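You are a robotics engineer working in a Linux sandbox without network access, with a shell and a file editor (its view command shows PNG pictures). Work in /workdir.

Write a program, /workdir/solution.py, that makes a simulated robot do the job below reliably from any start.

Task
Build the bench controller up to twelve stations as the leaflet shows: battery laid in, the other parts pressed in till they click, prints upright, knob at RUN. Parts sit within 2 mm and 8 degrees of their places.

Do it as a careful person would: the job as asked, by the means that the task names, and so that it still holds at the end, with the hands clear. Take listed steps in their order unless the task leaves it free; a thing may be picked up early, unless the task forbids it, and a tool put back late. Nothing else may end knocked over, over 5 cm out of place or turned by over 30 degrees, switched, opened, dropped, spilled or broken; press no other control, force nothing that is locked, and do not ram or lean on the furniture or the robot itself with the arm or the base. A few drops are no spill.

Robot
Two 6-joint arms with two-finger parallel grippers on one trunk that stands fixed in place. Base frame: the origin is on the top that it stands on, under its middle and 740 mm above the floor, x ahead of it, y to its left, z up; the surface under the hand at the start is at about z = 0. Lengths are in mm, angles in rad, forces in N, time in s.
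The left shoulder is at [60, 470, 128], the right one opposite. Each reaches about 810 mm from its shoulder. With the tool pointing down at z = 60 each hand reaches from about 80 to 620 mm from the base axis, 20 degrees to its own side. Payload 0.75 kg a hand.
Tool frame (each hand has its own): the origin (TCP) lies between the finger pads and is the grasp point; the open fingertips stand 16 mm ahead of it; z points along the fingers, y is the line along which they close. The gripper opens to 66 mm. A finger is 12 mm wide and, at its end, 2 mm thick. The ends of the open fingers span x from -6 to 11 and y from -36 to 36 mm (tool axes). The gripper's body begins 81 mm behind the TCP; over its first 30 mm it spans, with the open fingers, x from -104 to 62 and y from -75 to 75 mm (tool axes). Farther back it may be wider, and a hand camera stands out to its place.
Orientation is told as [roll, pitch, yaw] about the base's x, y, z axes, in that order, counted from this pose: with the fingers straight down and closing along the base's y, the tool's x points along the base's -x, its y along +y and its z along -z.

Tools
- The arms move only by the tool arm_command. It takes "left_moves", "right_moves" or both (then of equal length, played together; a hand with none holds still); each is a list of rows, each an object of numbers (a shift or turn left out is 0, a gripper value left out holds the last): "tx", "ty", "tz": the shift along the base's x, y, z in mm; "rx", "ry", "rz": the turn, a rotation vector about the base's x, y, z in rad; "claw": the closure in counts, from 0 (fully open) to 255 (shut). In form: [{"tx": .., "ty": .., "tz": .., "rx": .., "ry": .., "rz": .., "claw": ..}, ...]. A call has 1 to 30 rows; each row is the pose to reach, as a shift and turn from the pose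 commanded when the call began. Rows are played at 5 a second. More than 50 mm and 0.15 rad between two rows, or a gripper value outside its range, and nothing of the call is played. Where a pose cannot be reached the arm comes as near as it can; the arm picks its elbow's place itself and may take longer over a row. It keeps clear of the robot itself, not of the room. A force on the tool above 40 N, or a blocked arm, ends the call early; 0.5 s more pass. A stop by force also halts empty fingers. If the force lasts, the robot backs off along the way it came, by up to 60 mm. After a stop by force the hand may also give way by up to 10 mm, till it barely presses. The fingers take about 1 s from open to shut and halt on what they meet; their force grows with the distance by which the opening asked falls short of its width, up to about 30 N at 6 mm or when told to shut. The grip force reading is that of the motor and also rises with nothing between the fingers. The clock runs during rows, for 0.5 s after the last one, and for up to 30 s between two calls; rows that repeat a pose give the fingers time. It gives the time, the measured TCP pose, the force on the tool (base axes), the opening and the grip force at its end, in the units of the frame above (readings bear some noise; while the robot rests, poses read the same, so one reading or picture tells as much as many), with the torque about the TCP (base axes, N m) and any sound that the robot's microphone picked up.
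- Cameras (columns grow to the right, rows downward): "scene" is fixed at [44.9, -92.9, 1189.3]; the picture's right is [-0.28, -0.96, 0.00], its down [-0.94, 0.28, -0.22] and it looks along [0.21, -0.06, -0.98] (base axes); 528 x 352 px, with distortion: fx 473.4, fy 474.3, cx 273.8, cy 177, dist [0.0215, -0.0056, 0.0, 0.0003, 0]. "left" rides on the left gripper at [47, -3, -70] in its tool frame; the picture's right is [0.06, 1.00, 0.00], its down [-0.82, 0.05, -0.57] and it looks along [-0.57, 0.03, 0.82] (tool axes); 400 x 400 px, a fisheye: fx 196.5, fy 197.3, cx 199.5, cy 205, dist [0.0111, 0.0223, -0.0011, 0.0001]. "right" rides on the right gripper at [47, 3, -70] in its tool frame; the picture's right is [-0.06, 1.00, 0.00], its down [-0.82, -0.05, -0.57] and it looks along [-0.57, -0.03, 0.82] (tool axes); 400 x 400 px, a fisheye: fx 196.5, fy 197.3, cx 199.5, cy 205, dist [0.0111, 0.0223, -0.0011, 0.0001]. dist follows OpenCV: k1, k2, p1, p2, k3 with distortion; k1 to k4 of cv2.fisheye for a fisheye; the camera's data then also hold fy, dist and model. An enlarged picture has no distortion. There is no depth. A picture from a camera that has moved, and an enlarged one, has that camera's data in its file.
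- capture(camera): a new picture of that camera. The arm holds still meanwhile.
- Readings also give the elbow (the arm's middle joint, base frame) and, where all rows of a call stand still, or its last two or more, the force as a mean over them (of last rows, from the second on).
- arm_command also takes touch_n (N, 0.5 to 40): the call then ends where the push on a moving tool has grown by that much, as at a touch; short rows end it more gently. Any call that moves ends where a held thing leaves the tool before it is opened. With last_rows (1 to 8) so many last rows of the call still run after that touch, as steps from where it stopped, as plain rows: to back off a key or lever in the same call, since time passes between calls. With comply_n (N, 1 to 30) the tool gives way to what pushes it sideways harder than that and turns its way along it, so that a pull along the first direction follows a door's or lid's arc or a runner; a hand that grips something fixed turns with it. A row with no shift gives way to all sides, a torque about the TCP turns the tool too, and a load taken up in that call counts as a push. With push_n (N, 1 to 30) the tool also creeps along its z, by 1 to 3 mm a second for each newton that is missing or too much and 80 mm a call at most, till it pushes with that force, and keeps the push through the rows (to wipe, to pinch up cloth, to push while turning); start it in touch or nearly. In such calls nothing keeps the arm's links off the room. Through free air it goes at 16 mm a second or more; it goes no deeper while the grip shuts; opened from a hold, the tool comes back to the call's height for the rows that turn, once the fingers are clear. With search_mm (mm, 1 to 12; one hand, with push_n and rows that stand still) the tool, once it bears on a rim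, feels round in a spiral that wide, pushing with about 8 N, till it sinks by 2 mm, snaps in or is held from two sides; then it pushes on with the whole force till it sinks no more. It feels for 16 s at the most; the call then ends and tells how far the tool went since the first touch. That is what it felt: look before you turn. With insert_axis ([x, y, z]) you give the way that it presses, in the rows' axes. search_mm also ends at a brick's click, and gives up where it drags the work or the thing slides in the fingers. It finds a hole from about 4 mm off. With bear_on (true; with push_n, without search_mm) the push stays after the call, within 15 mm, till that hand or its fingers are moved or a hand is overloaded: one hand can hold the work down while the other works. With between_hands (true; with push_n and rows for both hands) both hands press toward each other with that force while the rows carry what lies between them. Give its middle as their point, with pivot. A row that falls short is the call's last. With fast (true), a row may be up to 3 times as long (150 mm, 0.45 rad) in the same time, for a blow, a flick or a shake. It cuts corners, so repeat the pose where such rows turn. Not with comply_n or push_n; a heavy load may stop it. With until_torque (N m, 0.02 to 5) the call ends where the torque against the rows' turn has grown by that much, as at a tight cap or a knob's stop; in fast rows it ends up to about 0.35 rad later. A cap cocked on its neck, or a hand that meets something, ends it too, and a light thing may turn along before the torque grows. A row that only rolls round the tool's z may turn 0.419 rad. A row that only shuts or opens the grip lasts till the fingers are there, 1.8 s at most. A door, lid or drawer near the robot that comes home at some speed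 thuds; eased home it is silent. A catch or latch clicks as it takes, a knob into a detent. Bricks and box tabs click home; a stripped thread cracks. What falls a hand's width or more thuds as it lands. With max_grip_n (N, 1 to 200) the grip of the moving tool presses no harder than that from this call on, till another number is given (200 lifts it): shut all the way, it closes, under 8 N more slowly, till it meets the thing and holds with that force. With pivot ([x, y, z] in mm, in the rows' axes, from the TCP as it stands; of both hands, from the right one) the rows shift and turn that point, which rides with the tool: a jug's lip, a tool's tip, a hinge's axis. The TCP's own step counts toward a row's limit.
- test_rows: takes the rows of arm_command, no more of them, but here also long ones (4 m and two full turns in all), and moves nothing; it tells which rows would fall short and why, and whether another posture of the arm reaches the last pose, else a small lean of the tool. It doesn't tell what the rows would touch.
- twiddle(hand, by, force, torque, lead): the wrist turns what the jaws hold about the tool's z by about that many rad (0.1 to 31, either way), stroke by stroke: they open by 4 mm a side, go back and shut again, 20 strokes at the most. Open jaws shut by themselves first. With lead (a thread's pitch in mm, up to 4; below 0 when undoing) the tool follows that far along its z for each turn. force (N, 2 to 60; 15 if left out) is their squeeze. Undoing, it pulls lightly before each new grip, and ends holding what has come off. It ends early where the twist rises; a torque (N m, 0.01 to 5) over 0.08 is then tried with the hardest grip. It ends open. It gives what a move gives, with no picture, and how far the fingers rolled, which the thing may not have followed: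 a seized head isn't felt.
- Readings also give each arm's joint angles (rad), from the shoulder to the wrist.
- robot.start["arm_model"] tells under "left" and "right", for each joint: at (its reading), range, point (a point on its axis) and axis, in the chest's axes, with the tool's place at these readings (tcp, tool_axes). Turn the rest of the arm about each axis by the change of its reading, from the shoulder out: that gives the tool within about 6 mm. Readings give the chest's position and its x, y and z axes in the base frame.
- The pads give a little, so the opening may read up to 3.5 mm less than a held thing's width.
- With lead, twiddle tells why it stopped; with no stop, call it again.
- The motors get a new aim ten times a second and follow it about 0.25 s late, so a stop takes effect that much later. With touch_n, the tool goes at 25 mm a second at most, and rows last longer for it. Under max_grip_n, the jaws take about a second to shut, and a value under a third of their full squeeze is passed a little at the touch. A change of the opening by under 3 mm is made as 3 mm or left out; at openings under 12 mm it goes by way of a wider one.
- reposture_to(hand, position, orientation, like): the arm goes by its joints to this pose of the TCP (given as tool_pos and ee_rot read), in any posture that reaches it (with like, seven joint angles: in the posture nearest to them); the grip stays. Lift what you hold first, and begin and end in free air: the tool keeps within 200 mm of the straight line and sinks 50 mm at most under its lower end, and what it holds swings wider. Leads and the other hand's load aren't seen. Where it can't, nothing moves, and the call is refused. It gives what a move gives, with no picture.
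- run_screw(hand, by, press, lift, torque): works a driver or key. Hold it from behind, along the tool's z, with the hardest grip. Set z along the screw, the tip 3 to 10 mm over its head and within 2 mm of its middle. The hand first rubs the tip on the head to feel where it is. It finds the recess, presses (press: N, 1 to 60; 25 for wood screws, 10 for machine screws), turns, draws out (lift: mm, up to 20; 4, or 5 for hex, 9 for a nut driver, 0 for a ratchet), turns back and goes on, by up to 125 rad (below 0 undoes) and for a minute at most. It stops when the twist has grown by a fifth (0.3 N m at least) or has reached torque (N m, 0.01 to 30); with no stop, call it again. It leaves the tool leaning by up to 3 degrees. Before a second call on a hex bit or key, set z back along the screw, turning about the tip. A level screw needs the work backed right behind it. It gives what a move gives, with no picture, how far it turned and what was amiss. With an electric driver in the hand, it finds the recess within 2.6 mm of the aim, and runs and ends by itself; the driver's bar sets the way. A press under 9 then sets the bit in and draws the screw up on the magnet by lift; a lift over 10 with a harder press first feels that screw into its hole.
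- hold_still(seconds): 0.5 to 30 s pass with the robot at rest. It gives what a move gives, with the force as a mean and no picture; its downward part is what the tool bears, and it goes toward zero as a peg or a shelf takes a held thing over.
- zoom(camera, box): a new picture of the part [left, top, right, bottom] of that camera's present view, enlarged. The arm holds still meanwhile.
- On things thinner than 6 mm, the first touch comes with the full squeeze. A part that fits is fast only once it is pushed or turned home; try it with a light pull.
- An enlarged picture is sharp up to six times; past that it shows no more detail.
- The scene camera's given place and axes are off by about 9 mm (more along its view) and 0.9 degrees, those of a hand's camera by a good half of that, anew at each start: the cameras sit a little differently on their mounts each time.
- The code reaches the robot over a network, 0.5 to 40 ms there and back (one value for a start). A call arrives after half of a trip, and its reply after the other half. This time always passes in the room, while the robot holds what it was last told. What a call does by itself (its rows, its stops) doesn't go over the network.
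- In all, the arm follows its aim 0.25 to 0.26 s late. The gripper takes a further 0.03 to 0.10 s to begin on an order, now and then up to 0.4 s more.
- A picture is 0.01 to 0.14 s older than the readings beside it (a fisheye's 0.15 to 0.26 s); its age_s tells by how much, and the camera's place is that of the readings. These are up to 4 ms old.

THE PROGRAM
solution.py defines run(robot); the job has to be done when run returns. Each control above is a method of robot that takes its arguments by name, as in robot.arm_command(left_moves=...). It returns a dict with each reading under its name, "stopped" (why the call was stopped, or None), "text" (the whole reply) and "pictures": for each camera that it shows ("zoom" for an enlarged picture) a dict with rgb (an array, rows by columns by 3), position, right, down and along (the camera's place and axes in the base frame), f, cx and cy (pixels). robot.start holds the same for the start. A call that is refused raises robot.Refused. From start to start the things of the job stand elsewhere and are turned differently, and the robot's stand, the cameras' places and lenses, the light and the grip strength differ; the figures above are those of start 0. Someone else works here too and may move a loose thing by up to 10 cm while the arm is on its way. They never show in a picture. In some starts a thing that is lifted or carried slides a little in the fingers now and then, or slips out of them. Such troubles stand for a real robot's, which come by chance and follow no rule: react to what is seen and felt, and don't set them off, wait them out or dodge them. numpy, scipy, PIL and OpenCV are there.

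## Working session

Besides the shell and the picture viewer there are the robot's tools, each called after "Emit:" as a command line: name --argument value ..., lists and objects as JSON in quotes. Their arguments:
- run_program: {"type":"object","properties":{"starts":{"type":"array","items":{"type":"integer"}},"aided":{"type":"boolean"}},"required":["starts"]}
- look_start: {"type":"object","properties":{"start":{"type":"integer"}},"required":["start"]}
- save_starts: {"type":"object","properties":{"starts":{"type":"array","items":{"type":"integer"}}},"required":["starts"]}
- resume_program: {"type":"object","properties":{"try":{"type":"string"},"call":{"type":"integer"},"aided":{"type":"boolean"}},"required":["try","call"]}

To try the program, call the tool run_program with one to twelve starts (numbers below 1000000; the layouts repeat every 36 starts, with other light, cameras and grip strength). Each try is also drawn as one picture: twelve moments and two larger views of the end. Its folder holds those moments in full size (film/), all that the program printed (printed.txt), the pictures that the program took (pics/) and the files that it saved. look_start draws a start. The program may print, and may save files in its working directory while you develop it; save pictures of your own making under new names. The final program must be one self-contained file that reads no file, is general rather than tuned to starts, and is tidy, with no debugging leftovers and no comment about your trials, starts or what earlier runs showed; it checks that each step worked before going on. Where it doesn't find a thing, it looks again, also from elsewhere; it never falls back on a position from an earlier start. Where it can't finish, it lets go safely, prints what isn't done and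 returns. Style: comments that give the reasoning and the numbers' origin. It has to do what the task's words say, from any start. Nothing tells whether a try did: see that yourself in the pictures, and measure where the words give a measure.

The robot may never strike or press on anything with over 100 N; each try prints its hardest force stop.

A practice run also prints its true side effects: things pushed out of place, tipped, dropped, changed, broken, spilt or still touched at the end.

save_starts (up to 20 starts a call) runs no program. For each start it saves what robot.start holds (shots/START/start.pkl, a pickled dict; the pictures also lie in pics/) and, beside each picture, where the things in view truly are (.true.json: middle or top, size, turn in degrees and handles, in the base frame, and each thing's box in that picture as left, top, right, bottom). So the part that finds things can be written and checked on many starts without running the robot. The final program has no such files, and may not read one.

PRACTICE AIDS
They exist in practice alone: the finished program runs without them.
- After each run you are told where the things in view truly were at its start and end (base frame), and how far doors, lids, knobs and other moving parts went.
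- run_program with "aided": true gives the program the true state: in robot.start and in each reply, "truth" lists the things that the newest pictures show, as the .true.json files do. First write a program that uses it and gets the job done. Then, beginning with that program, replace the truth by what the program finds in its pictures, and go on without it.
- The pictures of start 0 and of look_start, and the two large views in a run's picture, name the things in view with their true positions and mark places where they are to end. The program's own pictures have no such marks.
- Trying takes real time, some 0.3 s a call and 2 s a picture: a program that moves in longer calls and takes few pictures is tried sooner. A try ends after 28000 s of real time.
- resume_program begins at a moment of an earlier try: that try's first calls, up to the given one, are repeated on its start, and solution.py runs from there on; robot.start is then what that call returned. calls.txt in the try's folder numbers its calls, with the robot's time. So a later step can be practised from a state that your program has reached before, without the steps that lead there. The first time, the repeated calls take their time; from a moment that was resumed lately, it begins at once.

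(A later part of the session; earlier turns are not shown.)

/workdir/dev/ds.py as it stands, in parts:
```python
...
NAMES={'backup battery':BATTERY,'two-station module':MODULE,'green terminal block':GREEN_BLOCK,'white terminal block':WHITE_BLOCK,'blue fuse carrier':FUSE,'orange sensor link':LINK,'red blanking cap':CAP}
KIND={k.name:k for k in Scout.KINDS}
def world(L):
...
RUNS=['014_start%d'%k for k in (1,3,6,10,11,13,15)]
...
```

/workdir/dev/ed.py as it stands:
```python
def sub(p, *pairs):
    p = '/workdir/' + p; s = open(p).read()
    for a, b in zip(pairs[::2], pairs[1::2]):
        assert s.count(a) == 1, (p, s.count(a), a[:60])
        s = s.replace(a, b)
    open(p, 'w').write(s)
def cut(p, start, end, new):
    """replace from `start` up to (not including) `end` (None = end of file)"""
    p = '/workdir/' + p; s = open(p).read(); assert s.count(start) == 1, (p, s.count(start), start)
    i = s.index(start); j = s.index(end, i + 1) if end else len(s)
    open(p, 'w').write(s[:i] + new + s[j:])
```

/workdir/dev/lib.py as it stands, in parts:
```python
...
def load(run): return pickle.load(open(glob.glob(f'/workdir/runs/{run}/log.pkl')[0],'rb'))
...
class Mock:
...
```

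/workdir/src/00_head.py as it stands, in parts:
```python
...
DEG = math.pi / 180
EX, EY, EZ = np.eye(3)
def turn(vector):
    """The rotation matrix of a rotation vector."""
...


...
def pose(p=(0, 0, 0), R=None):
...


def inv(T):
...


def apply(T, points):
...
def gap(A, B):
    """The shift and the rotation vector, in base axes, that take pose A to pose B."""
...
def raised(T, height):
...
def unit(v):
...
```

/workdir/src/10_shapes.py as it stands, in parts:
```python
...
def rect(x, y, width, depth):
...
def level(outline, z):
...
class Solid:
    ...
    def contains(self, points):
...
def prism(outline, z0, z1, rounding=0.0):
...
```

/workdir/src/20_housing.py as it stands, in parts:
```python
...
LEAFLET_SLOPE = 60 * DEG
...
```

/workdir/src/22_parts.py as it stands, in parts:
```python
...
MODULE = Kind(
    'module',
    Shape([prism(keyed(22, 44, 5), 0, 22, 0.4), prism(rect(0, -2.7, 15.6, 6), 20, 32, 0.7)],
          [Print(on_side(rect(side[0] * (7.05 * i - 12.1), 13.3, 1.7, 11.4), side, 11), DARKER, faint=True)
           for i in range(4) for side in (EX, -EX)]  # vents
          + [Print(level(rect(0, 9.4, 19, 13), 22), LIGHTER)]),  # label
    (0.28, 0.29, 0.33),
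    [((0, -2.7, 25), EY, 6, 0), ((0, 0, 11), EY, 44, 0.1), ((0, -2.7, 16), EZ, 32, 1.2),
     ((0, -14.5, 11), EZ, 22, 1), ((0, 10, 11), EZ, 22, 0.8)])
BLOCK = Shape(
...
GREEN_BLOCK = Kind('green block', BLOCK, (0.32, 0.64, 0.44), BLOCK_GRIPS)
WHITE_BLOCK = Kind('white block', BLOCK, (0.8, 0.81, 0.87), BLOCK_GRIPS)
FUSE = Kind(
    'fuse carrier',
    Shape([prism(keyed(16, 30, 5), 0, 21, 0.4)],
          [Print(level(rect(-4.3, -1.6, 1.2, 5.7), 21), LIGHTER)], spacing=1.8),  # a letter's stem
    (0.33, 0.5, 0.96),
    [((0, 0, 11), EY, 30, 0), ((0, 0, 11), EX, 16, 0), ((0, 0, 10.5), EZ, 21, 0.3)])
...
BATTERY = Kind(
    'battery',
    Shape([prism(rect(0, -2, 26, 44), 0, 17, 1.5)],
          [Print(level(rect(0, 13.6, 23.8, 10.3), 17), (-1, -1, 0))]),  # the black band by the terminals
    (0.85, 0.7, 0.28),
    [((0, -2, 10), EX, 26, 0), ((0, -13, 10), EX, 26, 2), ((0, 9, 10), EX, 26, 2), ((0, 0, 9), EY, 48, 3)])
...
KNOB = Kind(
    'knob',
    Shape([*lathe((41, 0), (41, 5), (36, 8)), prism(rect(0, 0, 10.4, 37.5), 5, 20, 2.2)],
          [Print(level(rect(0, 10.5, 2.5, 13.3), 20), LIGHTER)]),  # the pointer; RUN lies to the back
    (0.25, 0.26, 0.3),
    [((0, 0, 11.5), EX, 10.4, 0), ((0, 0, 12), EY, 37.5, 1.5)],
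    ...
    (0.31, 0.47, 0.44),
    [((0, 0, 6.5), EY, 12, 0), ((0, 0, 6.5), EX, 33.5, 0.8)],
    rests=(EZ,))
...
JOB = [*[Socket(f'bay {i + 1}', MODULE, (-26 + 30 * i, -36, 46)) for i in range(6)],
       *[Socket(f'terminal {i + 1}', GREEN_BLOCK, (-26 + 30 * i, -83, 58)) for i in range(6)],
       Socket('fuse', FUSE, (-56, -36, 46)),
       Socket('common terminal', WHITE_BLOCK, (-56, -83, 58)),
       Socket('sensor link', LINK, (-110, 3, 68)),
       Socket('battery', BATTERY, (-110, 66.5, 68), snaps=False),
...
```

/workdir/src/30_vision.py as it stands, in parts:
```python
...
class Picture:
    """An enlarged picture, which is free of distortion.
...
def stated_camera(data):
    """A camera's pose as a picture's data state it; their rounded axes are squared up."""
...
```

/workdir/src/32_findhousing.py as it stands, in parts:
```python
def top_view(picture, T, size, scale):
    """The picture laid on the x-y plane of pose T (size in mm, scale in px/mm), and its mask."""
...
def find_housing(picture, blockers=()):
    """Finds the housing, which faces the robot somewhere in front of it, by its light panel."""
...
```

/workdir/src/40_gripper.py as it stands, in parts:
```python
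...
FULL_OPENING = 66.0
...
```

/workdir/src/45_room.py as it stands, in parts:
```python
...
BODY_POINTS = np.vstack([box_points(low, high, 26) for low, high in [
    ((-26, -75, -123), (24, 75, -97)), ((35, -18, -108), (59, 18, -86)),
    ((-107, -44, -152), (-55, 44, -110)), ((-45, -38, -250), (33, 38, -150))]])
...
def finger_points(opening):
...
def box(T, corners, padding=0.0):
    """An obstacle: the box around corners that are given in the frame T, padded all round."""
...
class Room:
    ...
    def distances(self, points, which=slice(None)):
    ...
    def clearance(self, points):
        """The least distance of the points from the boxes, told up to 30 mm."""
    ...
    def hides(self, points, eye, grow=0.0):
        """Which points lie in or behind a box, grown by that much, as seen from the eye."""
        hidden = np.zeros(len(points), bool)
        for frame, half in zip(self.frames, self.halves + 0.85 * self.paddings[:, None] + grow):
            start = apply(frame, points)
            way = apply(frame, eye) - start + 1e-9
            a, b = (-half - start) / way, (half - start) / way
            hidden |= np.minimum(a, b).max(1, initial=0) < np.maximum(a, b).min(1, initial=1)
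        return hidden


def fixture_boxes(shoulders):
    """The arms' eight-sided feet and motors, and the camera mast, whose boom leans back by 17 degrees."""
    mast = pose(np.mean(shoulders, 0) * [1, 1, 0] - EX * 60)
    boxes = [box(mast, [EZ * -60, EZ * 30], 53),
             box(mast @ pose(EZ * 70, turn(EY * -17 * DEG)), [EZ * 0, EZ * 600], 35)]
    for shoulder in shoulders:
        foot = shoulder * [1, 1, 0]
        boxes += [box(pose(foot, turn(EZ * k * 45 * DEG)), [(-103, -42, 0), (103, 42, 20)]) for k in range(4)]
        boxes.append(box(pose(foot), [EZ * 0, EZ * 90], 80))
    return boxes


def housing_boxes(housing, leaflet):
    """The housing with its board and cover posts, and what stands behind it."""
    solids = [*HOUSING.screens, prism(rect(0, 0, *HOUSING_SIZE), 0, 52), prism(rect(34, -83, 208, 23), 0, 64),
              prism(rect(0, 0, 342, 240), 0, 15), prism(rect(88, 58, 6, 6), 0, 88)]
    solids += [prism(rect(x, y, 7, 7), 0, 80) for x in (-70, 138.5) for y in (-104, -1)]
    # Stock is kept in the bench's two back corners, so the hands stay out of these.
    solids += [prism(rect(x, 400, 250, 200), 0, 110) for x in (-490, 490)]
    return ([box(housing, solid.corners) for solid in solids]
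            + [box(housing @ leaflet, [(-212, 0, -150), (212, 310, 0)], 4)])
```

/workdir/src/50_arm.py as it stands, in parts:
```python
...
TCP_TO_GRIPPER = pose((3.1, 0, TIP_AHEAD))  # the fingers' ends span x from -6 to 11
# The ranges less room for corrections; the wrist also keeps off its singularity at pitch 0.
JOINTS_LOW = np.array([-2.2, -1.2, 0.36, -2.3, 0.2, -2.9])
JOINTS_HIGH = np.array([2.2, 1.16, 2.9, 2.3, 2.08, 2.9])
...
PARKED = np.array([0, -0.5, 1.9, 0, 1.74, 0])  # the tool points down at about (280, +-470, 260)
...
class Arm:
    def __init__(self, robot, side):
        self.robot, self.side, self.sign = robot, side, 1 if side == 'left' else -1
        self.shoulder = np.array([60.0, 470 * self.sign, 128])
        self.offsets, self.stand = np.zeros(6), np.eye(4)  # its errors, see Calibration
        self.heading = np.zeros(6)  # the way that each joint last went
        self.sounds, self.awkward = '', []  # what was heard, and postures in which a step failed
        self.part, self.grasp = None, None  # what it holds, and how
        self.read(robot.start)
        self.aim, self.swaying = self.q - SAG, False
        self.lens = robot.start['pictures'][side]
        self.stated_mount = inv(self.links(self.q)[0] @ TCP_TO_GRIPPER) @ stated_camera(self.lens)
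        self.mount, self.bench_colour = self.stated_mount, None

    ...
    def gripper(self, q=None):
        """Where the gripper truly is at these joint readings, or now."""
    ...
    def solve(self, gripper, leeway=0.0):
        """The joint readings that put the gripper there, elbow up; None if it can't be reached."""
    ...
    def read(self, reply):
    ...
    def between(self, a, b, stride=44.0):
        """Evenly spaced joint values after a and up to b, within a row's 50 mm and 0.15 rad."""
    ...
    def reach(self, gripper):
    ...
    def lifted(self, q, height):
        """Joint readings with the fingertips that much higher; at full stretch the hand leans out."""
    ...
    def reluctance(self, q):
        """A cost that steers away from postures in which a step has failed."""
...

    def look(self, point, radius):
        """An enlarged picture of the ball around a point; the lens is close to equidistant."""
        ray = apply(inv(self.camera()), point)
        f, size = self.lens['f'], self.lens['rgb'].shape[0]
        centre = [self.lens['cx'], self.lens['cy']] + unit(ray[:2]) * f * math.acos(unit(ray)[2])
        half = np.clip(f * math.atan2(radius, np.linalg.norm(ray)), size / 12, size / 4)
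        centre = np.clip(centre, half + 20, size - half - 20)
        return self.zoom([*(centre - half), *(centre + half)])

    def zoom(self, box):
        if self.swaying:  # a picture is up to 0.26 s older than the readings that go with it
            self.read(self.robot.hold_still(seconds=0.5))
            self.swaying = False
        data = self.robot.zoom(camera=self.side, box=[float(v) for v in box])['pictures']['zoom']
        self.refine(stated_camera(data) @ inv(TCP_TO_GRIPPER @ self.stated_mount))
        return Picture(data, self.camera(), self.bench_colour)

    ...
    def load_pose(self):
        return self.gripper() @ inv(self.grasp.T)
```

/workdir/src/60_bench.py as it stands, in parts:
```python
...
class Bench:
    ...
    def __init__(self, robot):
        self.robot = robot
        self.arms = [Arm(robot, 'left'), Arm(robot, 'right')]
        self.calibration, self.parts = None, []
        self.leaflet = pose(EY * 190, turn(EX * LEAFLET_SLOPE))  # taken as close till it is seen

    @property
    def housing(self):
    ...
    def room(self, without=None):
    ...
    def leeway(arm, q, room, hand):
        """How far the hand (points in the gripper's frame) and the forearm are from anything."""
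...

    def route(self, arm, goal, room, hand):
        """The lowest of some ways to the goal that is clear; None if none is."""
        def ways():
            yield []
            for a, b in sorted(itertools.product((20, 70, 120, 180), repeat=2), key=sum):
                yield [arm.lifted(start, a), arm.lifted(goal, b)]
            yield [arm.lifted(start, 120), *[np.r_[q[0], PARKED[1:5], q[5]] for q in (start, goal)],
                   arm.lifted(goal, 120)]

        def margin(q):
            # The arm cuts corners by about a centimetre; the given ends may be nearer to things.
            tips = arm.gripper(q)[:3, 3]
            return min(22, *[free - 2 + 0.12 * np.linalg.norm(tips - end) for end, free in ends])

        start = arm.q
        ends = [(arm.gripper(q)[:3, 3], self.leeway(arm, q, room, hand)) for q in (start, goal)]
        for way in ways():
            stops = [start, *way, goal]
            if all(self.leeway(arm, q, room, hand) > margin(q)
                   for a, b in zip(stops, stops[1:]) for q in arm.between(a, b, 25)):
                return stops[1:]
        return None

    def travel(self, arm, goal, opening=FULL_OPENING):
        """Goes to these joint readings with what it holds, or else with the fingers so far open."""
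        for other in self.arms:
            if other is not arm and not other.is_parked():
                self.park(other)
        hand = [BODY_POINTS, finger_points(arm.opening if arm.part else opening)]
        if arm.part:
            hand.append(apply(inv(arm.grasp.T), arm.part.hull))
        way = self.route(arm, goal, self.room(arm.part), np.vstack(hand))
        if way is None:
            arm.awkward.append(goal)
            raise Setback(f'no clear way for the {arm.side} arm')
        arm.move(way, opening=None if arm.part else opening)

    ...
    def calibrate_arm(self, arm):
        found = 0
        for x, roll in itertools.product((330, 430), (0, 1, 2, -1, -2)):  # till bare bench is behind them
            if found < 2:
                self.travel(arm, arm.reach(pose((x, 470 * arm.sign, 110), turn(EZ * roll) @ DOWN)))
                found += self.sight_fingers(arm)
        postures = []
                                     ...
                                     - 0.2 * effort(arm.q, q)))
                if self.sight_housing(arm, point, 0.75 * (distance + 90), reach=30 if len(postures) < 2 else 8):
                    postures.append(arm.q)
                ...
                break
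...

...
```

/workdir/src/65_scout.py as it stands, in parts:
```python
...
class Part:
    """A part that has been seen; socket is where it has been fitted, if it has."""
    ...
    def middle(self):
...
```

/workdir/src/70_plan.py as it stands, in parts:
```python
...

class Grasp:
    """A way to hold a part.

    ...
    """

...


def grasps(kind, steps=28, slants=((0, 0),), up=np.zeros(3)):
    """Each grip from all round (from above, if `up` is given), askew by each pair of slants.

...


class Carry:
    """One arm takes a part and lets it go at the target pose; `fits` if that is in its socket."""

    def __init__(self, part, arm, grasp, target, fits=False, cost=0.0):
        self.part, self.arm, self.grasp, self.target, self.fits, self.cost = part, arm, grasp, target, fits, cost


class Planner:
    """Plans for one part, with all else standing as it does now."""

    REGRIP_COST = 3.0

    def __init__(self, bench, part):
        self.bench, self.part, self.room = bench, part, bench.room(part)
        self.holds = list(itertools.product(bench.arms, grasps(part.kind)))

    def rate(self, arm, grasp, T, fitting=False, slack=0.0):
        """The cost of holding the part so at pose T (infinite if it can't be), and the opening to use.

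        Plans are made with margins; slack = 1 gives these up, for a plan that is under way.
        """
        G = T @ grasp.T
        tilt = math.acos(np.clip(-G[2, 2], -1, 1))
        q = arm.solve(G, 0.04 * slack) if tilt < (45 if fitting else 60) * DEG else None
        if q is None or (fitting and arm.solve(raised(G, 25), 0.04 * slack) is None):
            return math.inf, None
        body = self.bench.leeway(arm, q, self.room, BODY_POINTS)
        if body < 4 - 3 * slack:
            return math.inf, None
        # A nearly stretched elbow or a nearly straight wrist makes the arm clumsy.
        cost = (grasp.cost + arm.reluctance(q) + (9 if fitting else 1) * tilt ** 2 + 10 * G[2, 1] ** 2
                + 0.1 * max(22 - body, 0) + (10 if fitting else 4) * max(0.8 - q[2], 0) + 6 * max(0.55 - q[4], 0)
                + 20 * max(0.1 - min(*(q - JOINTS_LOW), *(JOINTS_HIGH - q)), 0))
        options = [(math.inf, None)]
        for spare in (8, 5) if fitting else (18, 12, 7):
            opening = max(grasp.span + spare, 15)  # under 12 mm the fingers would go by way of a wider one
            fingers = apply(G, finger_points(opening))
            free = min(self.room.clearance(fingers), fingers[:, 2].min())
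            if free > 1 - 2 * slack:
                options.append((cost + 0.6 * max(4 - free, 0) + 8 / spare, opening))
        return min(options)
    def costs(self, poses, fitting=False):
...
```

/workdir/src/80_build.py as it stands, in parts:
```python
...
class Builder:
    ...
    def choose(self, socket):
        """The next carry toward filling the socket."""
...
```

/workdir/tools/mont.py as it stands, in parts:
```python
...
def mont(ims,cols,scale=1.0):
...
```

```bash
cd /workdir && export OMP_NUM_THREADS=1 && python - <<'E'
exec(open('dev/ed.py').read())
cut('src/45_room.py','def fixture_boxes','def housing_boxes','''def column(T, radius, low, high, padding=0.0):
    """An eight-sided obstacle round the z axis of T, as four crossed boxes."""
    return [box(T @ pose(R=turn(EZ * k * 45 * DEG)), [(-radius, -0.41 * radius, low), (radius, 0.41 * radius, high)],
                padding) for k in range(4)]


def fixture_boxes(shoulders):
    """The camera mast, whose boom leans back by 17 degrees, and the arms' feet and motors."""
    mast = pose(np.mean(shoulders, 0) * [1, 1, 0] - EX * 60)
    boxes = [*column(mast, 53, 0, 70),
             box(mast @ pose(EZ * 70, turn(EY * -17 * DEG)), [(-25, -25, 0), (25, 25, 600)], 10)]
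    for shoulder in shoulders:  # the robot won't bring a hand within about 97 mm of an arm's axis
        foot = pose(shoulder * [1, 1, 0])
        boxes += column(foot, 103, 0, 20) + column(foot, 70, 0, 165, 24)
    return boxes


''')
sub('src/45_room.py','self.halves + 0.85 * self.paddings[:, None] + grow','self.halves + grow')
sub('src/50_arm.py','''# The ranges less room for corrections; the wrist also keeps off its singularity at pitch 0.
JOINTS_LOW = np.array([-2.2, -1.2, 0.36,''','''# The ranges less room for corrections. The elbow keeps 7 mm short of full stretch, and the wrist
# off its singularity at pitch 0.
JOINTS_LOW = np.array([-2.2, -1.2, 0.5,''')
sub('src/22_parts.py','''[((0, -2.7, 25), EY, 6, 0), ((0, 0, 11), EY, 44, 0.1), ((0, -2.7, 16), EZ, 32, 1.2),
     ((0, -14.5, 11), EZ, 22, 1), ((0, 10, 11), EZ, 22, 0.8)])''','''[((0, -2.7, 24.5), EY, 6, 0), ((0, 0, 11), EY, 44, 0.1), ((0, -2.7, 16), EZ, 32, 0.8),
     ((0, -17.5, 11), EZ, 22, 2), ((0, 12, 11), EZ, 22, 1.2)])''',
'((0, 0, 6.5), EX, 33.5, 0.8)','((0, 0, 6.5), EX, 33.5, 5)')
cut('src/70_plan.py','def grasps(','class Carry','''def finger_span(shape, T, width):
    """The least opening at which the fingers pass a shape, also 2 mm to either side; None if none does."""
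    for span in np.arange(width, min(width + 21, FULL_OPENING - 7), 2):
        fingers = apply(T, np.vstack([finger_points(span + 0.5) + EX * x for x in (-2, 2)]))
        if not any(solid.contains(fingers).any() for solid in shape.solids):
            return span
    return None


def square_grasps(kind):
    """Each grip from all round.

    With 28 steps a part is stood up by leaning the hand 4/7 of a quarter turn toward its camera
    and then 3/7 toward its bulky side, which both just clear the bench.
    """
    for (point, axis, width, cost), sign, k in itertools.product(kind.grips, (1, -1), range(28)):
        top = EZ - axis * axis[2]
        z = turn(axis * k * 2 * math.pi / 28) @ (-EZ if top.any() else EX)
        # A leaning fingertip dips by its corner, so it is set that much higher.
        T = pose(point + top * 2.5 * math.hypot(*z[:2]), np.c_[np.cross(sign * axis, z), sign * axis, z])
        fingers = apply(T, finger_points(width + 0.5))
        if not any(solid.contains(fingers).any() for solid in kind.shape.solids):
            yield Grasp(T, width, width, cost)


def makeshift_grasps(part):
    """Grips by the top 7 mm of a part as it lies, with the fingers twisted and askew to its faces."""
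    shape, up = part.kind.shape, part.T[2, :3]
    for (point, axis, width, cost), sign in itertools.product(part.kind.grips, (1, -1)):
        if abs(axis @ up) > 0.5 or width < 10:  # a module's fin is too small for this
            continue
        y = unit(sign * (axis - up * (axis @ up)))
        square = pose(point + up * ((shape.corners - point) @ up - 7).max(), np.c_[np.cross(up, y), y, -up])
        for twist, lean, skew in itertools.product(*[np.linspace(-most, most, count) * DEG
                                                     for most, count in ((30, 7), (36, 19), (15, 5))]):
            T = square @ pose(R=turn(EZ * twist) @ turn(EY * lean) @ turn(EX * skew))
            span = finger_span(shape, T, width)
            if span and width * math.sin(abs(twist)) < 16:  # else a fingertip would miss its face
                yield Grasp(T, width, span, cost + 40 * skew ** 2 + 12 * twist ** 2)


''')
sub('src/70_plan.py','bench.arms, grasps(part.kind)','bench.arms, square_grasps(part.kind)')
E
cat > dev/t8.py <<'E'
exec(open('/workdir/dev/ds.py').read())
rng=np.random.default_rng(int(sys.argv[1]));L=load('015_start10');b=world(L)
n=0
while n<int(sys.argv[2]):
    hx,hy=rng.uniform(305,372),rng.uniform(-150,150);lv=rng.uniform(211,247)
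    b.calibration.housing=pose((hx,hy,0),turn(EZ*-90*DEG));b.leaflet=pose((rng.uniform(-50,50),lv,0),turn(EZ*rng.uniform(-6,6)*DEG)@turn(EX*LEAFLET_SLOPE))
    k=[MODULE,MODULE,GREEN_BLOCK,BATTERY,FUSE,KNOB][rng.integers(6)];rest=k.rests[1+rng.integers(2)] if k in(MODULE,FUSE) else k.rests[0]
    p=Part(k,pose((hx+rng.uniform(135,215),rng.uniform(-130,130),0),turn(EZ*rng.uniform(0,6.3)))@rest);b.parts=[p]
    r=math.hypot(p.middle[0]-60,470-abs(p.middle[1]))
    if r>668 or b.room(p).clearance(apply(p.T,p.hull))<6: continue
    n+=1;P=Planner(b,p);c=P.costs([p.T])[0].min();o=''
    if c>6:
        t=time.time();c2,a,g=min([(P.rate(a,g,p.T)[0],a,g) for g in makeshift_grasps(p) for a in b.arms],key=lambda x:x[0])
        G=p.T@g.T;o='%.1f w%d span %d tilt %d skew %d gc %.1f %.0fs'%(c2,g.width,g.span,math.acos(-G[2,2]*.9999)/DEG,G[2,1]/DEG,g.cost,time.time()-t)
        print(k.name[:3],'v %d leaf %d r %d'%(p.middle[0]-hx,lv,r),'%.1f'%c,o)
E
(python dev/t8.py 1 40 > tmp/a.txt &  python dev/t8.py 2 40 > tmp/b.txt; wait; cat tmp/a.txt tmp/b.txt | sort)
```

```text
bat v 146 leaf 228 r 575 inf 3.9 w48 span 52 tilt 0 skew 0 gc 3.4 2s
bat v 151 leaf 234 r 593 inf 6.2 w48 span 52 tilt 10 skew 7 gc 4.1 2s
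fus v 144 leaf 214 r 565 inf 2.2 w21 span 25 tilt 10 skew 7 gc 1.4 1s
fus v 147 leaf 224 r 606 inf 4.0 w21 span 23 tilt 36 skew 6 gc 1.0 1s
fus v 148 leaf 226 r 570 inf 3.1 w21 span 29 tilt 8 skew 7 gc 2.4 1s
fus v 149 leaf 218 r 649 inf 14.0 w21 span 33 tilt 19 skew 14 gc 6.3 1s
fus v 178 leaf 242 r 641 inf 5.2 w30 span 36 tilt 21 skew 7 gc 2.1 1s
gre v 141 leaf 234 r 645 inf inf w16 span 24 tilt 38 skew 11 gc 6.0 1s
gre v 142 leaf 239 r 597 inf 4.5 w16 span 20 tilt 8 skew -7 gc 1.1 1s
gre v 143 leaf 224 r 613 inf 7.7 w20 span 24 tilt 36 skew 0 gc 1.8 1s
gre v 144 leaf 216 r 610 inf 5.1 w20 span 24 tilt 7 skew 7 gc 1.4 1s
gre v 145 leaf 220 r 579 inf 2.8 w20 span 20 tilt 25 skew 6 gc 1.0 1s
gre v 152 leaf 216 r 618 inf 4.3 w16 span 20 tilt 8 skew -7 gc 1.1 1s
gre v 159 leaf 230 r 612 inf 2.5 w20 span 24 tilt 32 skew -6 gc 1.4 1s
gre v 160 leaf 221 r 657 inf 10.9 w16 span 24 tilt 19 skew 14 gc 6.0 1s
gre v 164 leaf 232 r 631 inf 2.6 w20 span 24 tilt 21 skew -7 gc 1.4 1s
gre v 171 leaf 215 r 633 inf 4.2 w16 span 22 tilt 21 skew 7 gc 2.1 1s
gre v 179 leaf 214 r 660 inf 3.8 w20 span 24 tilt 25 skew 6 gc 1.4 1s
gre v 189 leaf 214 r 600 inf 2.1 w16 span 18 tilt 8 skew 7 gc 0.7 1s
gre v 189 leaf 232 r 634 inf 2.4 w16 span 20 tilt 20 skew 0 gc 0.4 1s
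mod v 157 leaf 212 r 599 inf 3.7 w32 span 32 tilt 25 skew 6 gc 1.5 2s
mod v 162 leaf 214 r 634 inf 3.0 w32 span 36 tilt 28 skew -6 gc 1.9 2s
mod v 164 leaf 224 r 656 inf 11.9 w22 span 34 tilt 19 skew 14 gc 7.2 2s
mod v 188 leaf 236 r 642 inf 3.1 w44 span 48 tilt 17 skew -7 gc 1.2 2s
```

```bash
cd /workdir && export OMP_NUM_THREADS=1 && cat > dev/t9.py <<'E'
exec(open('/workdir/dev/ds.py').read())
for r in RUNS+['015_start%d'%k for k in (0,10,15,16)]:
    L=load(r);TR=[e for e in L if e['what']=='truth'];clock={e['n']:e['r']['clock'] for e in L if e['what']=='call'}
    n0=[e for e in L if e['what']=='parts'][0]['n']
    known=[(t['name'],np.array(t['centre'])) for t in TR[0]['truth']];out=[]
    tips=[]
    calls=[e for e in L if e['what']=='call']
    for e in TR[1:]:
        for t in e['truth']:
            if t['name'] in NAMES and not any(n==t['name'] and np.linalg.norm(c-t['centre'])<8 for n,c in known):
                known.append((t['name'],np.array(t['centre'])))
                near=min([np.linalg.norm(np.array(c['r'][s+'_tool_pos'])-t['centre']) for c in calls if c['n']<=e['n'] for s in('left','right')])
                if near>50: out.append((e['n'],max(v for k,v in clock.items() if k<=e['n']),t['name'][:8],t['centre']))
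    print(r,n0,len([t for t in TR[0]['truth'] if t['name'] in NAMES]),out)
E
python dev/t9.py
```

```text
014_start1 568 16 [(3, 5.5, 'orange s', [522.0, 142.0, 9.0]), (462, 424.7, 'orange s', [500.0, 95.0, 9.0])]
014_start3 532 16 []
014_start6 545 16 []
014_start10 560 16 [(36, 60.5, 'two-stat', [510.0, 2.0, 11.0])]
014_start11 580 16 [(37, 62.9, 'green te', [502.0, -234.0, 10.0]), (457, 418.3, 'two-stat', [393.0, 56.0, 11.0])]
014_start13 598 16 [(3, 5.9, 'red blan', [456.0, 234.0, 9.0]), (3, 5.9, 'red blan', [540.0, 280.0, 9.0])]
014_start15 578 16 []
015_start0 172 16 [(432, 567.5, 'two-stat', [536.0, -13.0, 11.0]), (433, 568.5, 'two-stat', [551.0, -51.0, 11.0])]
015_start10 247 16 [(40, 63.9, 'two-stat', [510.0, 2.0, 11.0])]
015_start15 351 16 [(425, 421.9, 'two-stat', [417.0, 223.0, 11.0]), (426, 422.9, 'two-stat', [433.0, 251.0, 11.0])]
015_start16 231 16 []
```

```bash
cd /workdir && export OMP_NUM_THREADS=1 && python - <<'E'
exec(open('dev/ed.py').read())
sub('src/70_plan.py','((30, 7), (36, 19), (15, 5))','((40, 9), (48, 25), (21, 7))')
cut('src/70_plan.py','class Carry',None,'''class Carry:
    """One arm takes a part and lets it go at the target pose; `fits` if that is in its socket."""

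    def __init__(self, part, arm, grasp, target, fits=False):
        self.part, self.arm, self.grasp, self.target, self.fits = part, arm, grasp, target, fits


class Planner:
    """Plans for one part, with all else standing as it does now."""

    REGRIP_COST = 3.0

    def __init__(self, bench, part):
        self.bench, self.part, self.room = bench, part, bench.room(part)

    def opening(self, grasp, T, fitting=False):
        """A cost for how tight it is around the fingers at pose T, and how far they should open."""
        options = []
        for spare in (8, 5) if fitting else (18, 12, 7):
            opening = np.clip(grasp.span + spare, 15, FULL_OPENING)  # under 12 mm they go by way of a wider one
            fingers = apply(T @ grasp.T, finger_points(opening))
            free = min(self.room.clearance(fingers), fingers[:, 2].min())
            options.append((0.6 * max(4 - free, 0) + 8 / spare if free > 1 else math.inf, opening))
        return min(options)

    def rate(self, arm, grasp, T, fitting=False):
        """The cost of holding the part so at pose T; infinite if that can't be done."""
        G = T @ grasp.T
        tilt = math.acos(np.clip(-G[2, 2], -1, 1))
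        q = arm.solve(G) if tilt < (45 if fitting else 60) * DEG else None
        if q is None or arm.solve(raised(G, 25 if fitting else 8)) is None:
            return math.inf
        body = min(self.bench.leeway(arm, q, self.room, BODY_POINTS),
                   self.room.clearance(apply(raised(G, HOVER), BODY_POINTS)))
        if body < 4:
            return math.inf
        # A nearly stretched elbow or a nearly straight wrist makes the arm clumsy.
        return (grasp.cost + arm.reluctance(q) + (9 if fitting else 1) * tilt ** 2 + 10 * G[2, 1] ** 2
                + 0.1 * max(22 - body, 0) + (10 if fitting else 4) * max(0.8 - q[2], 0) + 6 * max(0.55 - q[4], 0)
                + 20 * max(0.1 - min(*(q - JOINTS_LOW), *(JOINTS_HIGH - q)), 0)
                + self.opening(grasp, T, fitting)[0])

    def free_spots(self, *wishes):
        """Roomy places on the bench; each wish is a count and a function that tells places' drawbacks."""
        cells = level(np.array(list(itertools.product(range(70, 581, 15), range(-690, 691, 15)))), 12)
        free = self.room.distances(cells).min(0) - self.part.kind.shape.radius
        for spot in self.bench.shunned:
            free = np.minimum(free, np.linalg.norm(cells - spot, axis=1) - 60)
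        usable = (free > 15) & (np.abs(apply(inv(self.bench.housing), cells)[:, 0]) < 560)
        cells, free, spots = cells[usable] * [1, 1, 0], np.minimum(free[usable], 70), []
        reaches = [np.linalg.norm(cells - arm.shoulder * [1, 1, 0], axis=1) for arm in self.bench.arms]
        for count, drawback in wishes:
            merit = free - drawback(*reaches, np.linalg.norm(cells - self.part.middle, axis=1))
            for _ in range(min(count, len(cells))):
                spots.append(cells[merit.argmax()])
                merit[np.linalg.norm(cells - spots[-1], axis=1) < 270 / count] = -math.inf
        return spots

    @staticmethod
    def stages(spots, rests):
        return [pose(spot, turn(EZ * yaw * DEG)) @ rest for spot in spots for rest in rests for yaw in range(0, 360, 30)]

    def plan(self, socket):
        """The first carry on the cheapest way into the socket; None if there is no way."""
        def costs(poses, fitting=False):
            return np.reshape([self.rate(*hold, T, fitting) for T in poses for hold in holds], (-1, len(holds)))

        kind, seat = self.part.kind, self.bench.housing @ socket.place
        holds = list(itertools.product(self.bench.arms, square_grasps(kind)))
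        seats = [seat @ pose(R=turn(EZ * yaw * DEG)) for yaw in range(0, 360 if kind.is_round else 1, 30)]
        take, fit = costs([self.part.T])[0], costs(seats, fitting=True)
        if math.isinf(take.min()):
            return None
        # Some stopovers are within both arms' reach, and others are handy for one of them.
        spots = self.free_spots((5, lambda left, right, way: 0.5 * np.maximum(left, right) + 0.02 * way),
                                (2, lambda left, right, way: 0.3 * np.abs(left - 370) + 0.02 * way),
                                (2, lambda left, right, way: 0.3 * np.abs(right - 370) + 0.02 * way))
        targets, put = seats, costs([])
        # More stopovers are weighed only while the best way so far is a poor one. A round part
        # would roll off if it were laid on its side.
        for rests, good_enough in (([], 5), (kind.rests[:1], 25), ([] if kind.is_round else kind.rests[1:], 0)):
            stages = self.stages(spots, rests)
            targets, put, onward = targets + stages, np.vstack([put, costs(stages)]), fit
            for _ in range(3):
                from_stage = (put + onward.min(0)).min(1, keepdims=True)
                onward = np.vstack([fit, put + self.REGRIP_COST + from_stage])
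            total = take + onward
            if total.min() < good_enough:
                break
        if math.isinf(total.min()):
            return None
        target, hold = np.unravel_index(total.argmin(), total.shape)
        trace('plan cost %.1f take %.1f' % (total.min(), take[hold]))
        return Carry(self.part, *holds[hold], targets[target], target < len(seats))

    def fetch(self):
        """A short carry out of a tight place, by a makeshift grasp; None if there is none."""
        part = self.part
        holds = [(self.rate(arm, grasp, part.T), arm, grasp)
                 for grasp in makeshift_grasps(part) for arm in self.bench.arms]
        for cost, arm, grasp in sorted(holds, key=lambda hold: hold[0])[:10]:
            spots = self.free_spots((5, lambda left, right, way: 0.25 * way + np.abs(
                (left if arm.side == 'left' else right) - 370).clip(min=150)))
            stages = self.stages(spots, [pose(-part.middle * [1, 1, 0]) @ part.T])
            # Such a grasp is a weak one, so the part is turned and carried as little as can be.
            totals = [cost + self.rate(arm, grasp, T) + np.abs(gap(part.T, T)) @ [0.01, 0.01, 0, 0, 0, 1] for T in stages]
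            if min(totals, default=math.inf) < math.inf:
                trace('fetch cost %.1f take %.1f' % (min(totals), cost))
                return Carry(part, arm, grasp, stages[np.argmin(totals)])
        return None


''')
sub('src/70_plan.py','''class Grasp:
''','''HOVER = 50  # the height from which a hand comes straight down on a part or a socket


class Grasp:
''')
sub('src/60_bench.py','''        self.calibration, self.parts = None, []
''','''        self.calibration, self.parts = None, []
        self.shunned = []  # places where a part could not be put down
''','apply(inv(arm.grasp.T), arm.part.hull)','apply(inv(arm.grasp), arm.part.hull)','0.75 * (distance + 90)','0.56 * (distance + 90)')
sub('src/50_arm.py','inv(self.grasp.T)','inv(self.grasp)','# what it holds, and how',"# what it holds, and the gripper's pose in that part's frame",'size / 12, size / 4)','size / 12, 0.42 * size)',
'''        data = self.robot.zoom(camera=self.side, box=[float(v) for v in box])['pictures']['zoom']
''','''        reply = self.robot.zoom(camera=self.side, box=[float(v) for v in box])
        data, self.sounds = reply['pictures']['zoom'], self.sounds + (reply.get('heard') or '')
''',
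'''            self.read(self.robot.hold_still(seconds=0.5))
            self.swaying = False
''','''            self.rest(0.5)
''',
'''    def look(self, point''','''    def rest(self, seconds):
        self.read(self.robot.hold_still(seconds=seconds))
        self.swaying = False

    def look(self, point''')
E
cat > dev/t7.py <<'E'
exec(open('/workdir/dev/ds.py').read())
TR=[]
def trace(*a): TR.append(a[0])
def mv(s,path,**k):
    s.q=path[-1]
    if k.get('opening'): s.opening=k['opening']
Arm.move=mv
def why(b,arm,goal,op):
    room=b.room(arm.part);hand=np.vstack([BODY_POINTS,finger_points(op)]+([apply(inv(arm.grasp),arm.part.hull)] if arm.part else []))
    s=arm.q;ends=[(arm.gripper(q)[:3,3],b.leeway(arm,q,room,hand)) for q in (s,goal)]
    print('   ',arm.side,'load' if arm.part else '',s,goal,[(e.round(),round(f)) for e,f in ends])
    st=[s,arm.lifted(s,120),arm.lifted(goal,120),goal]
    for i,(a,c) in enumerate(zip(st,st[1:])):
        for q in arm.between(a,c,25):
            m=min(22,*[f-2+.12*np.linalg.norm(arm.gripper(q)[:3,3]-e) for e,f in ends])
            if b.leeway(arm,q,room,hand)<=m:
                d=room.distances(apply(arm.gripper(q),hand));bi,j=np.unravel_index(d.argmin(),d.shape)
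                print('      leg',i,arm.gripper(q)[:3,3].round(),'lee %.0f margin %.0f box %d d %.0f'%(b.leeway(arm,q,room,hand),m,bi,d.min()),hand[j].round());return
for r in sys.argv[1:]:
    L=load(r);b=world(L)
    for a in b.arms: a.q=PARKED.copy()
    for n,T,lead in [e for e in L if e['what']=='parts'][0]['parts']:
        p=Part(KIND[n],T)
        if not any(np.linalg.norm(p.middle-o.middle)<max(25,o.kind.shape.radius*(p.kind is WHITE_BLOCK)) for o in b.parts): b.parts.append(p)
    B=Builder(b);B.scout.examine=B.scout.survey=lambda *a:None;t=time.time();n=bad=0
    for s in JOB:
        for k in range(5):
            try: m=B.choose(s)
            except Setback as e: print('  ',e);break
            a,p,g=m.arm,m.part,m.grasp;n+=1
            if 'fetch' in TR[-1] or float(TR[-1].split()[-1])>5 or float(TR[-1].split()[2])>14: print('  ',s.name,TR[-1],p.middle.round(),m.target[:3,3].round(),g.width,g.span)
            for T,op in ((p.T,Planner(b,p).opening(g,p.T)[1]),(m.target,g.width)):
                goal=a.lifted(a.reach(T@g.T),50)
                lo=min(b.leeway(a,a.lifted(a.reach(T@g.T),h),b.room(p),BODY_POINTS) for h in (10,20,30,40,50))
                if lo<4: print('   body on way down',s.name,lo)
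                try: b.travel(a,goal,op)
                except Setback: a.awkward=[];bad+=1;why(b,a,goal,op);a.q=goal
                a.part,a.grasp,a.opening=p,g.T,g.width
            a.part=None;p.put(m.target)
            if m.fits: p.socket=s;break
    print(r,'carries',n,'no way',bad,'%.0fs'%(time.time()-t))
E
(python dev/t7.py 014_start1 014_start3 014_start6 014_start10 015_start0 > tmp/a.txt 2>&1 &  python dev/t7.py 014_start11 014_start13 014_start15 015_start16 > tmp/b.txt 2>&1; wait; cat tmp/a.txt tmp/b.txt)
```

```text
   terminal 6 fetch cost 7.0 take 3.2 [522. -49.   9.] [ 505. -210.   -1.] 20 22
   no sensor link was found
014_start1 carries 28 no way 0 45s
014_start3 carries 33 no way 0 122s
   no white block was found
   no battery was found
014_start6 carries 29 no way 0 79s
   the module cannot be reached
   no green block was found
014_start10 carries 25 no way 0 44s
   terminal 6 fetch cost 4.4 take 1.8 [ 516. -272.    9.] [ 520. -375.   -1.] 20 22
015_start0 carries 31 no way 0 86s
   no module was found
014_start11 carries 27 no way 0 48s
    left load [-0.22  0.64  1.19  0.33  1.   -0.92] [-1.27  0.3   1.76 -0.34  1.42  2.48] [(array([644., 396.,  61.]), 2), (array([102., 119.,  61.]), 30)]
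      leg 0 [648. 397.  85.] lee -2 margin 3 box 38 d -2 [-12.  11.  18.]
   terminal 6 fetch cost 3.6 take 1.2 [512. -85.   9.] [ 490. -180.   -1.] 16 16
   no white block was found
   no cap was found
014_start13 carries 29 no way 1 66s
   battery fetch cost 14.4 take 6.2 [525.  26.  10.] [387. 211.   1.] 26 46
    right load [-0.    0.41  1.53 -0.    1.18  0.3 ] [ 1.02  0.35  1.34  0.    1.42 -0.56] [(array([ 512., -468.,   56.]), 21), (array([298., -82., 137.]), 30)]
      leg 0 [ 515. -468.   80.] lee 18 margin 22 box 39 d 18 [-108.   55.  -11.]
014_start15 carries 32 no way 1 107s
015_start16 carries 30 no way 0 72s
```

```bash
cd /workdir && export OMP_NUM_THREADS=1 && cat > dev/t9.py <<'E'
exec(open('/workdir/dev/ds.py').read())
import json
print({t['name'] for k in range(18) for t in json.load(open(f'shots/{k}/pics/000_scene.true.json'))['things']})
ims=[];allp=[]
for k in range(18):
    d=Mock(k).start['pictures']['scene'];p=Picture(d,stated_camera(d));f=find_housing(p);H=f.T
    if f.support<.33: continue
    im,m=top_view(p,H@pose((0,330,0)),(1400,400),.5);im=(im*m[...,None])[...,::-1].astype('u1').copy()
    for x in(-490,490): cv2.polylines(im,[np.int32((rect(x,400,250,200)-(0,330)+(700,200))*.5)],True,(0,255,255))
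    ims.append(im[::-1].copy())
cv2.imwrite('tmp/m.png',mont(ims,2))
for r in RUNS+['015_start0','015_start16']:
    L=load(r);b=world(L)
    P=[(n,apply(inv(b.housing)@T,KIND[n].shape.corners)) for n,T,lead in [e for e in L if e['what']=='parts'][0]['parts']]
    print(r,b.housing[:2,3].round(),[(n,c[c[:,1].argmax()][:2].round()) for n,c in P if c[:,1].max()>240])
L=load('014_start10');print([(n,apply(T,KIND[n].shape.middle).round(),T[2,:3].round(1)) for n,T,lead in [e for e in L if e['what']=='parts'][0]['parts'] if n=='module'])
E
python dev/t9.py
```

```text
{'blue fuse carrier', 'white terminal block', 'backup battery', 'green terminal block', 'two-station module', 'red blanking cap', 'orange sensor link'}
014_start1 [356.  54.] []
014_start3 [302. 100.] [('cover', array([214., 263.])), ('cover', array([212., 267.]))]
014_start6 [352.  53.] [('cover', array([283., 283.]))]
014_start10 [360. -45.] []
014_start11 [ 357. -149.] [('cap', array([-279.,  244.]))]
014_start13 [356.  48.] [('module', array([-334.,  306.]))]
014_start15 [350. -48.] [('cover', array([402., 279.]))]
015_start0 [ 356. -150.] [('fuse carrier', array([-446.,  245.])), ('module', array([-344.,  241.])), ('green block', array([236., 244.]))]
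015_start16 [ 360. -144.] []
[('module', array([113., 108.,  12.]), array([ 1., -0.,  0.])), ('module', array([383., 498.,  12.]), array([ 1.,  0., -0.])), ('module', array([375., 286.,  11.]), array([ 1., -0., -0.])), ('module', array([457., 220.,  11.]), array([ 1., -0., -0.])), ('module', array([324., 142.,  11.]), array([ 1., -0., -0.])), ('module', array([514.,   8.,  11.]), array([1., 0., 0.]))]
```

View /workdir/tmp/m.png

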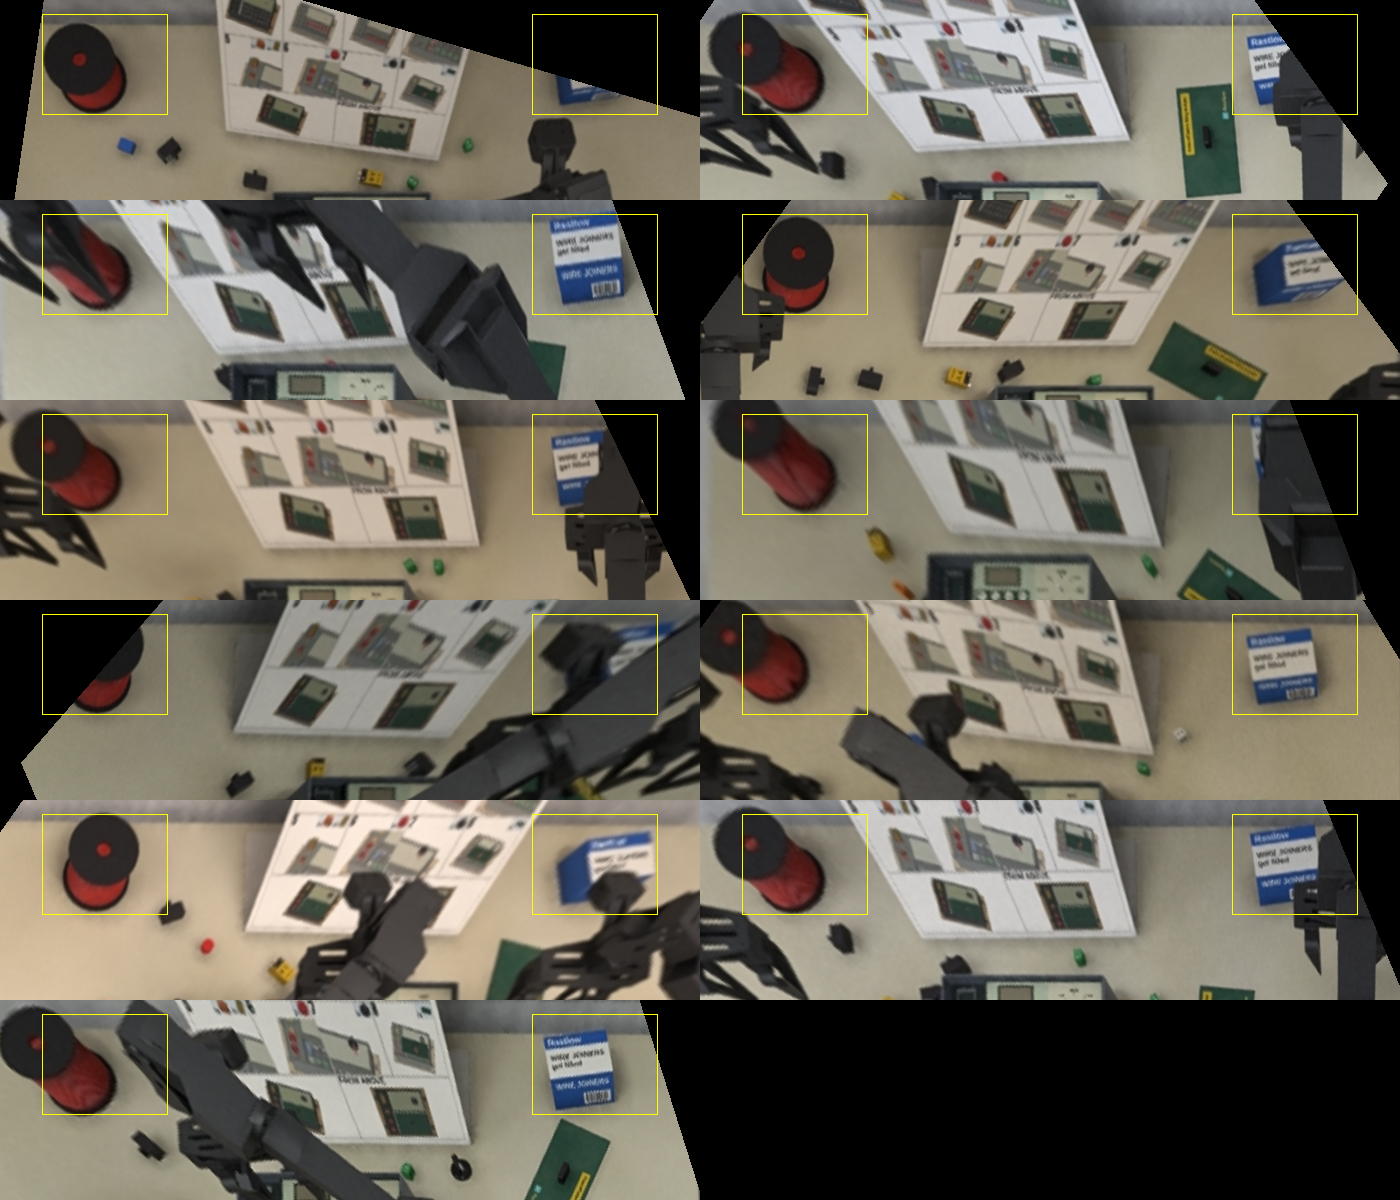

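```bash
cd /workdir && export OMP_NUM_THREADS=1 && python - <<'E'
exec(open('dev/ed.py').read())
sub('src/45_room.py','''    # Stock is kept in the bench's two back corners, so the hands stay out of these.
    solids += [prism(rect(x, 400, 250, 200), 0, 110) for x in (-490, 490)]
    return ([box(housing, solid.corners) for solid in solids]
''','''    # A carton and a spool are kept in the bench's back corners; each is given 15 mm all round.
    solids.append(prism(rect(472, 368, 160, 125), 0, 80))
    return ([box(housing, solid.corners) for solid in solids] + column(housing @ pose((-515, 372, 0)), 80, 0, 105)
''')
cut('src/60_bench.py','    def route(','    def travel(','''    def route(self, arm, goal, room, hand):
        """The lowest of some ways to the goal that is clear; None if none is."""
        def ways():
            yield []
            for a, b in sorted(itertools.product((20, 70, 120, 180), repeat=2), key=sum):
                yield [arm.lifted(start, a), arm.lifted(goal, b)]
            for a, b in itertools.product((120, 30), repeat=2):
                yield [arm.lifted(start, a), *[np.r_[q[0], PARKED[1:5], q[5]] for q in (start, goal)],
                       arm.lifted(goal, b)]

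        def is_clear(q, margin):
            tips = arm.gripper(q)[:3, 3]  # the given ends may be nearer to things than the margin
            return self.leeway(arm, q, room, hand) > min(
                margin, *[free - 3 + margin * np.linalg.norm((tips - end)[:2]) / 150 for end, free in ends])

        start = arm.q
        ends = [(arm.gripper(q)[:3, 3], self.leeway(arm, q, room, hand)) for q in (start, goal)]
        for margin in (22, 11):  # the arm cuts corners by up to a centimetre
            for way in ways():
                stops = [start, *way, goal]
                if all(is_clear(q, margin) for a, b in zip(stops, stops[1:]) for q in arm.between(a, b, 25)):
                    return stops[1:]
        return None

''')
E
cat > dev/t9.py <<'E'
exec(open('/workdir/dev/ds.py').read())
import collections
L=load('014_start10');b=world(L)
b.parts=[Part(KIND[n],T) for n,T,lead in [e for e in L if e['what']=='parts'][0]['parts']]
p=[p for p in b.parts if p.kind is MODULE and p.middle[0]>500][0];P=Planner(b,p);print(b.leaflet[:2,3],[(o.kind.name,o.middle.round()) for o in b.parts if np.linalg.norm(o.middle-p.middle)<120])
R=[]
for g in makeshift_grasps(p):
    for a in b.arms:
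        G=p.T@g.T;q=a.solve(G)
        if q is None: continue
        d=P.room.distances(apply(G,BODY_POINTS));bi,j=np.unravel_index(d.argmin(),d.shape)
        fp=finger_points(g.span+7);f=P.room.distances(apply(G,fp));fi,k=np.unravel_index(f.argmin(),f.shape)
        R.append((min(d.min()-3,f.min()),d.min().round(1),BODY_POINTS[j],f.min().round(1),fp[k],a.side,g.width,g.span,round(g.cost,1),round(math.acos(-G[2,2])/DEG),q[2].round(2),P.rate(a,g,p.T)))
for r in sorted(R,key=lambda r:-r[0])[:8]: print(*r[1:])
E
python dev/t9.py
```

```text
[ 12. 214.] [('sensor link', array([537.,  95.,   9.])), ('module', array([514.,   8.,  11.]))]
7.0 [ 59. -18. -86.] 0.6 [ 23.3 -43.6 -54. ] left 22 30 4.0 31 0.62 inf
3.3 [-107.  -44. -110.] 0.3 [-23.3 -47.6 -54. ] right 22 38 7.6 33 0.55 inf
9.4 [-26. -25. -97.] 0.1 [-23.3  46.6 -54. ] left 22 36 13.2 22 0.89 inf
4.1 [ 59.  18. -86.] -0.1 [ 28.02 -29.03 -68.  ] left 32 38 9.5 24 0.68 inf
2.9 [-26. -50. -97.] 0.8 [ 23.3 -43.6 -54. ] right 22 30 3.3 25 0.52 inf
11.5 [ 24. -75. -97.] -0.5 [-19.25  41.35 -42.  ] left 32 36 6.2 29 0.58 inf
2.5 [ 24.  75. -97.] -0.2 [-23.3  43.6 -54. ] right 22 30 3.3 29 0.59 inf
17.7 [-26. -50. -97.] -0.5 [-23.3  49.6 -54. ] left 22 42 10.2 15 0.58 inf
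```

```bash
cd /workdir && export OMP_NUM_THREADS=1 && grep -n "other\|gripper" dev/e[3-6].py | head; ls runs/0{08_start12,09_start8,10_start36,11_start36}/pics | head -60
```

```text
dev/e6.py:11:        eye = lambda q: unit((arm.gripper(q) @ arm.mount)[:3, 3] - p)
dev/e6.py:17:            G = arm.gripper(q); n = STATE['n']; e0 = gap(arm.gripper(), G)[:3]
dev/e6.py:29:        if q is not None: trace(arm.side, unstep(inv(arm.gripper(q)) @ b.housing @ inv(seen) @ inv(arm.mount)) * [1, 1, 1, 1e3, 1e3, 1e3])
dev/e6.py:33:            a = L if e['side'] == 'left' else R; e['camera'] = a.gripper(e['q']) @ a.mount; e['G'] = a.gripper(e['q'])
runs/008_start12/pics:
000_left.json
000_left.png
000_right.json
000_right.png
000_scene.json
000_scene.png
003_scene.json
003_scene.png
006_zoom.json
006_zoom.png
009_zoom.json
009_zoom.png
011_zoom.json
011_zoom.png
013_zoom.json
013_zoom.png
016_zoom.json
016_zoom.png
017_zoom.json
017_zoom.png
018_zoom.json
018_zoom.png
019_zoom.json
019_zoom.png
020_zoom.json
020_zoom.png
021_zoom.json
021_zoom.png
023_zoom.json
023_zoom.png
024_zoom.json
024_zoom.png
025_zoom.json
025_zoom.png
026_zoom.json
026_zoom.png
027_zoom.json
027_zoom.png
028_zoom.json
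028_zoom.png
030_zoom.json
030_zoom.png
031_zoom.json
031_zoom.png
032_zoom.json
032_zoom.png
034_zoom.json
034_zoom.png
035_zoom.json
035_zoom.png
036_zoom.json
036_zoom.png
038_zoom.json
038_zoom.png
039_zoom.json
039_zoom.png
040_zoom.json
040_zoom.png
041_zoom.json
```

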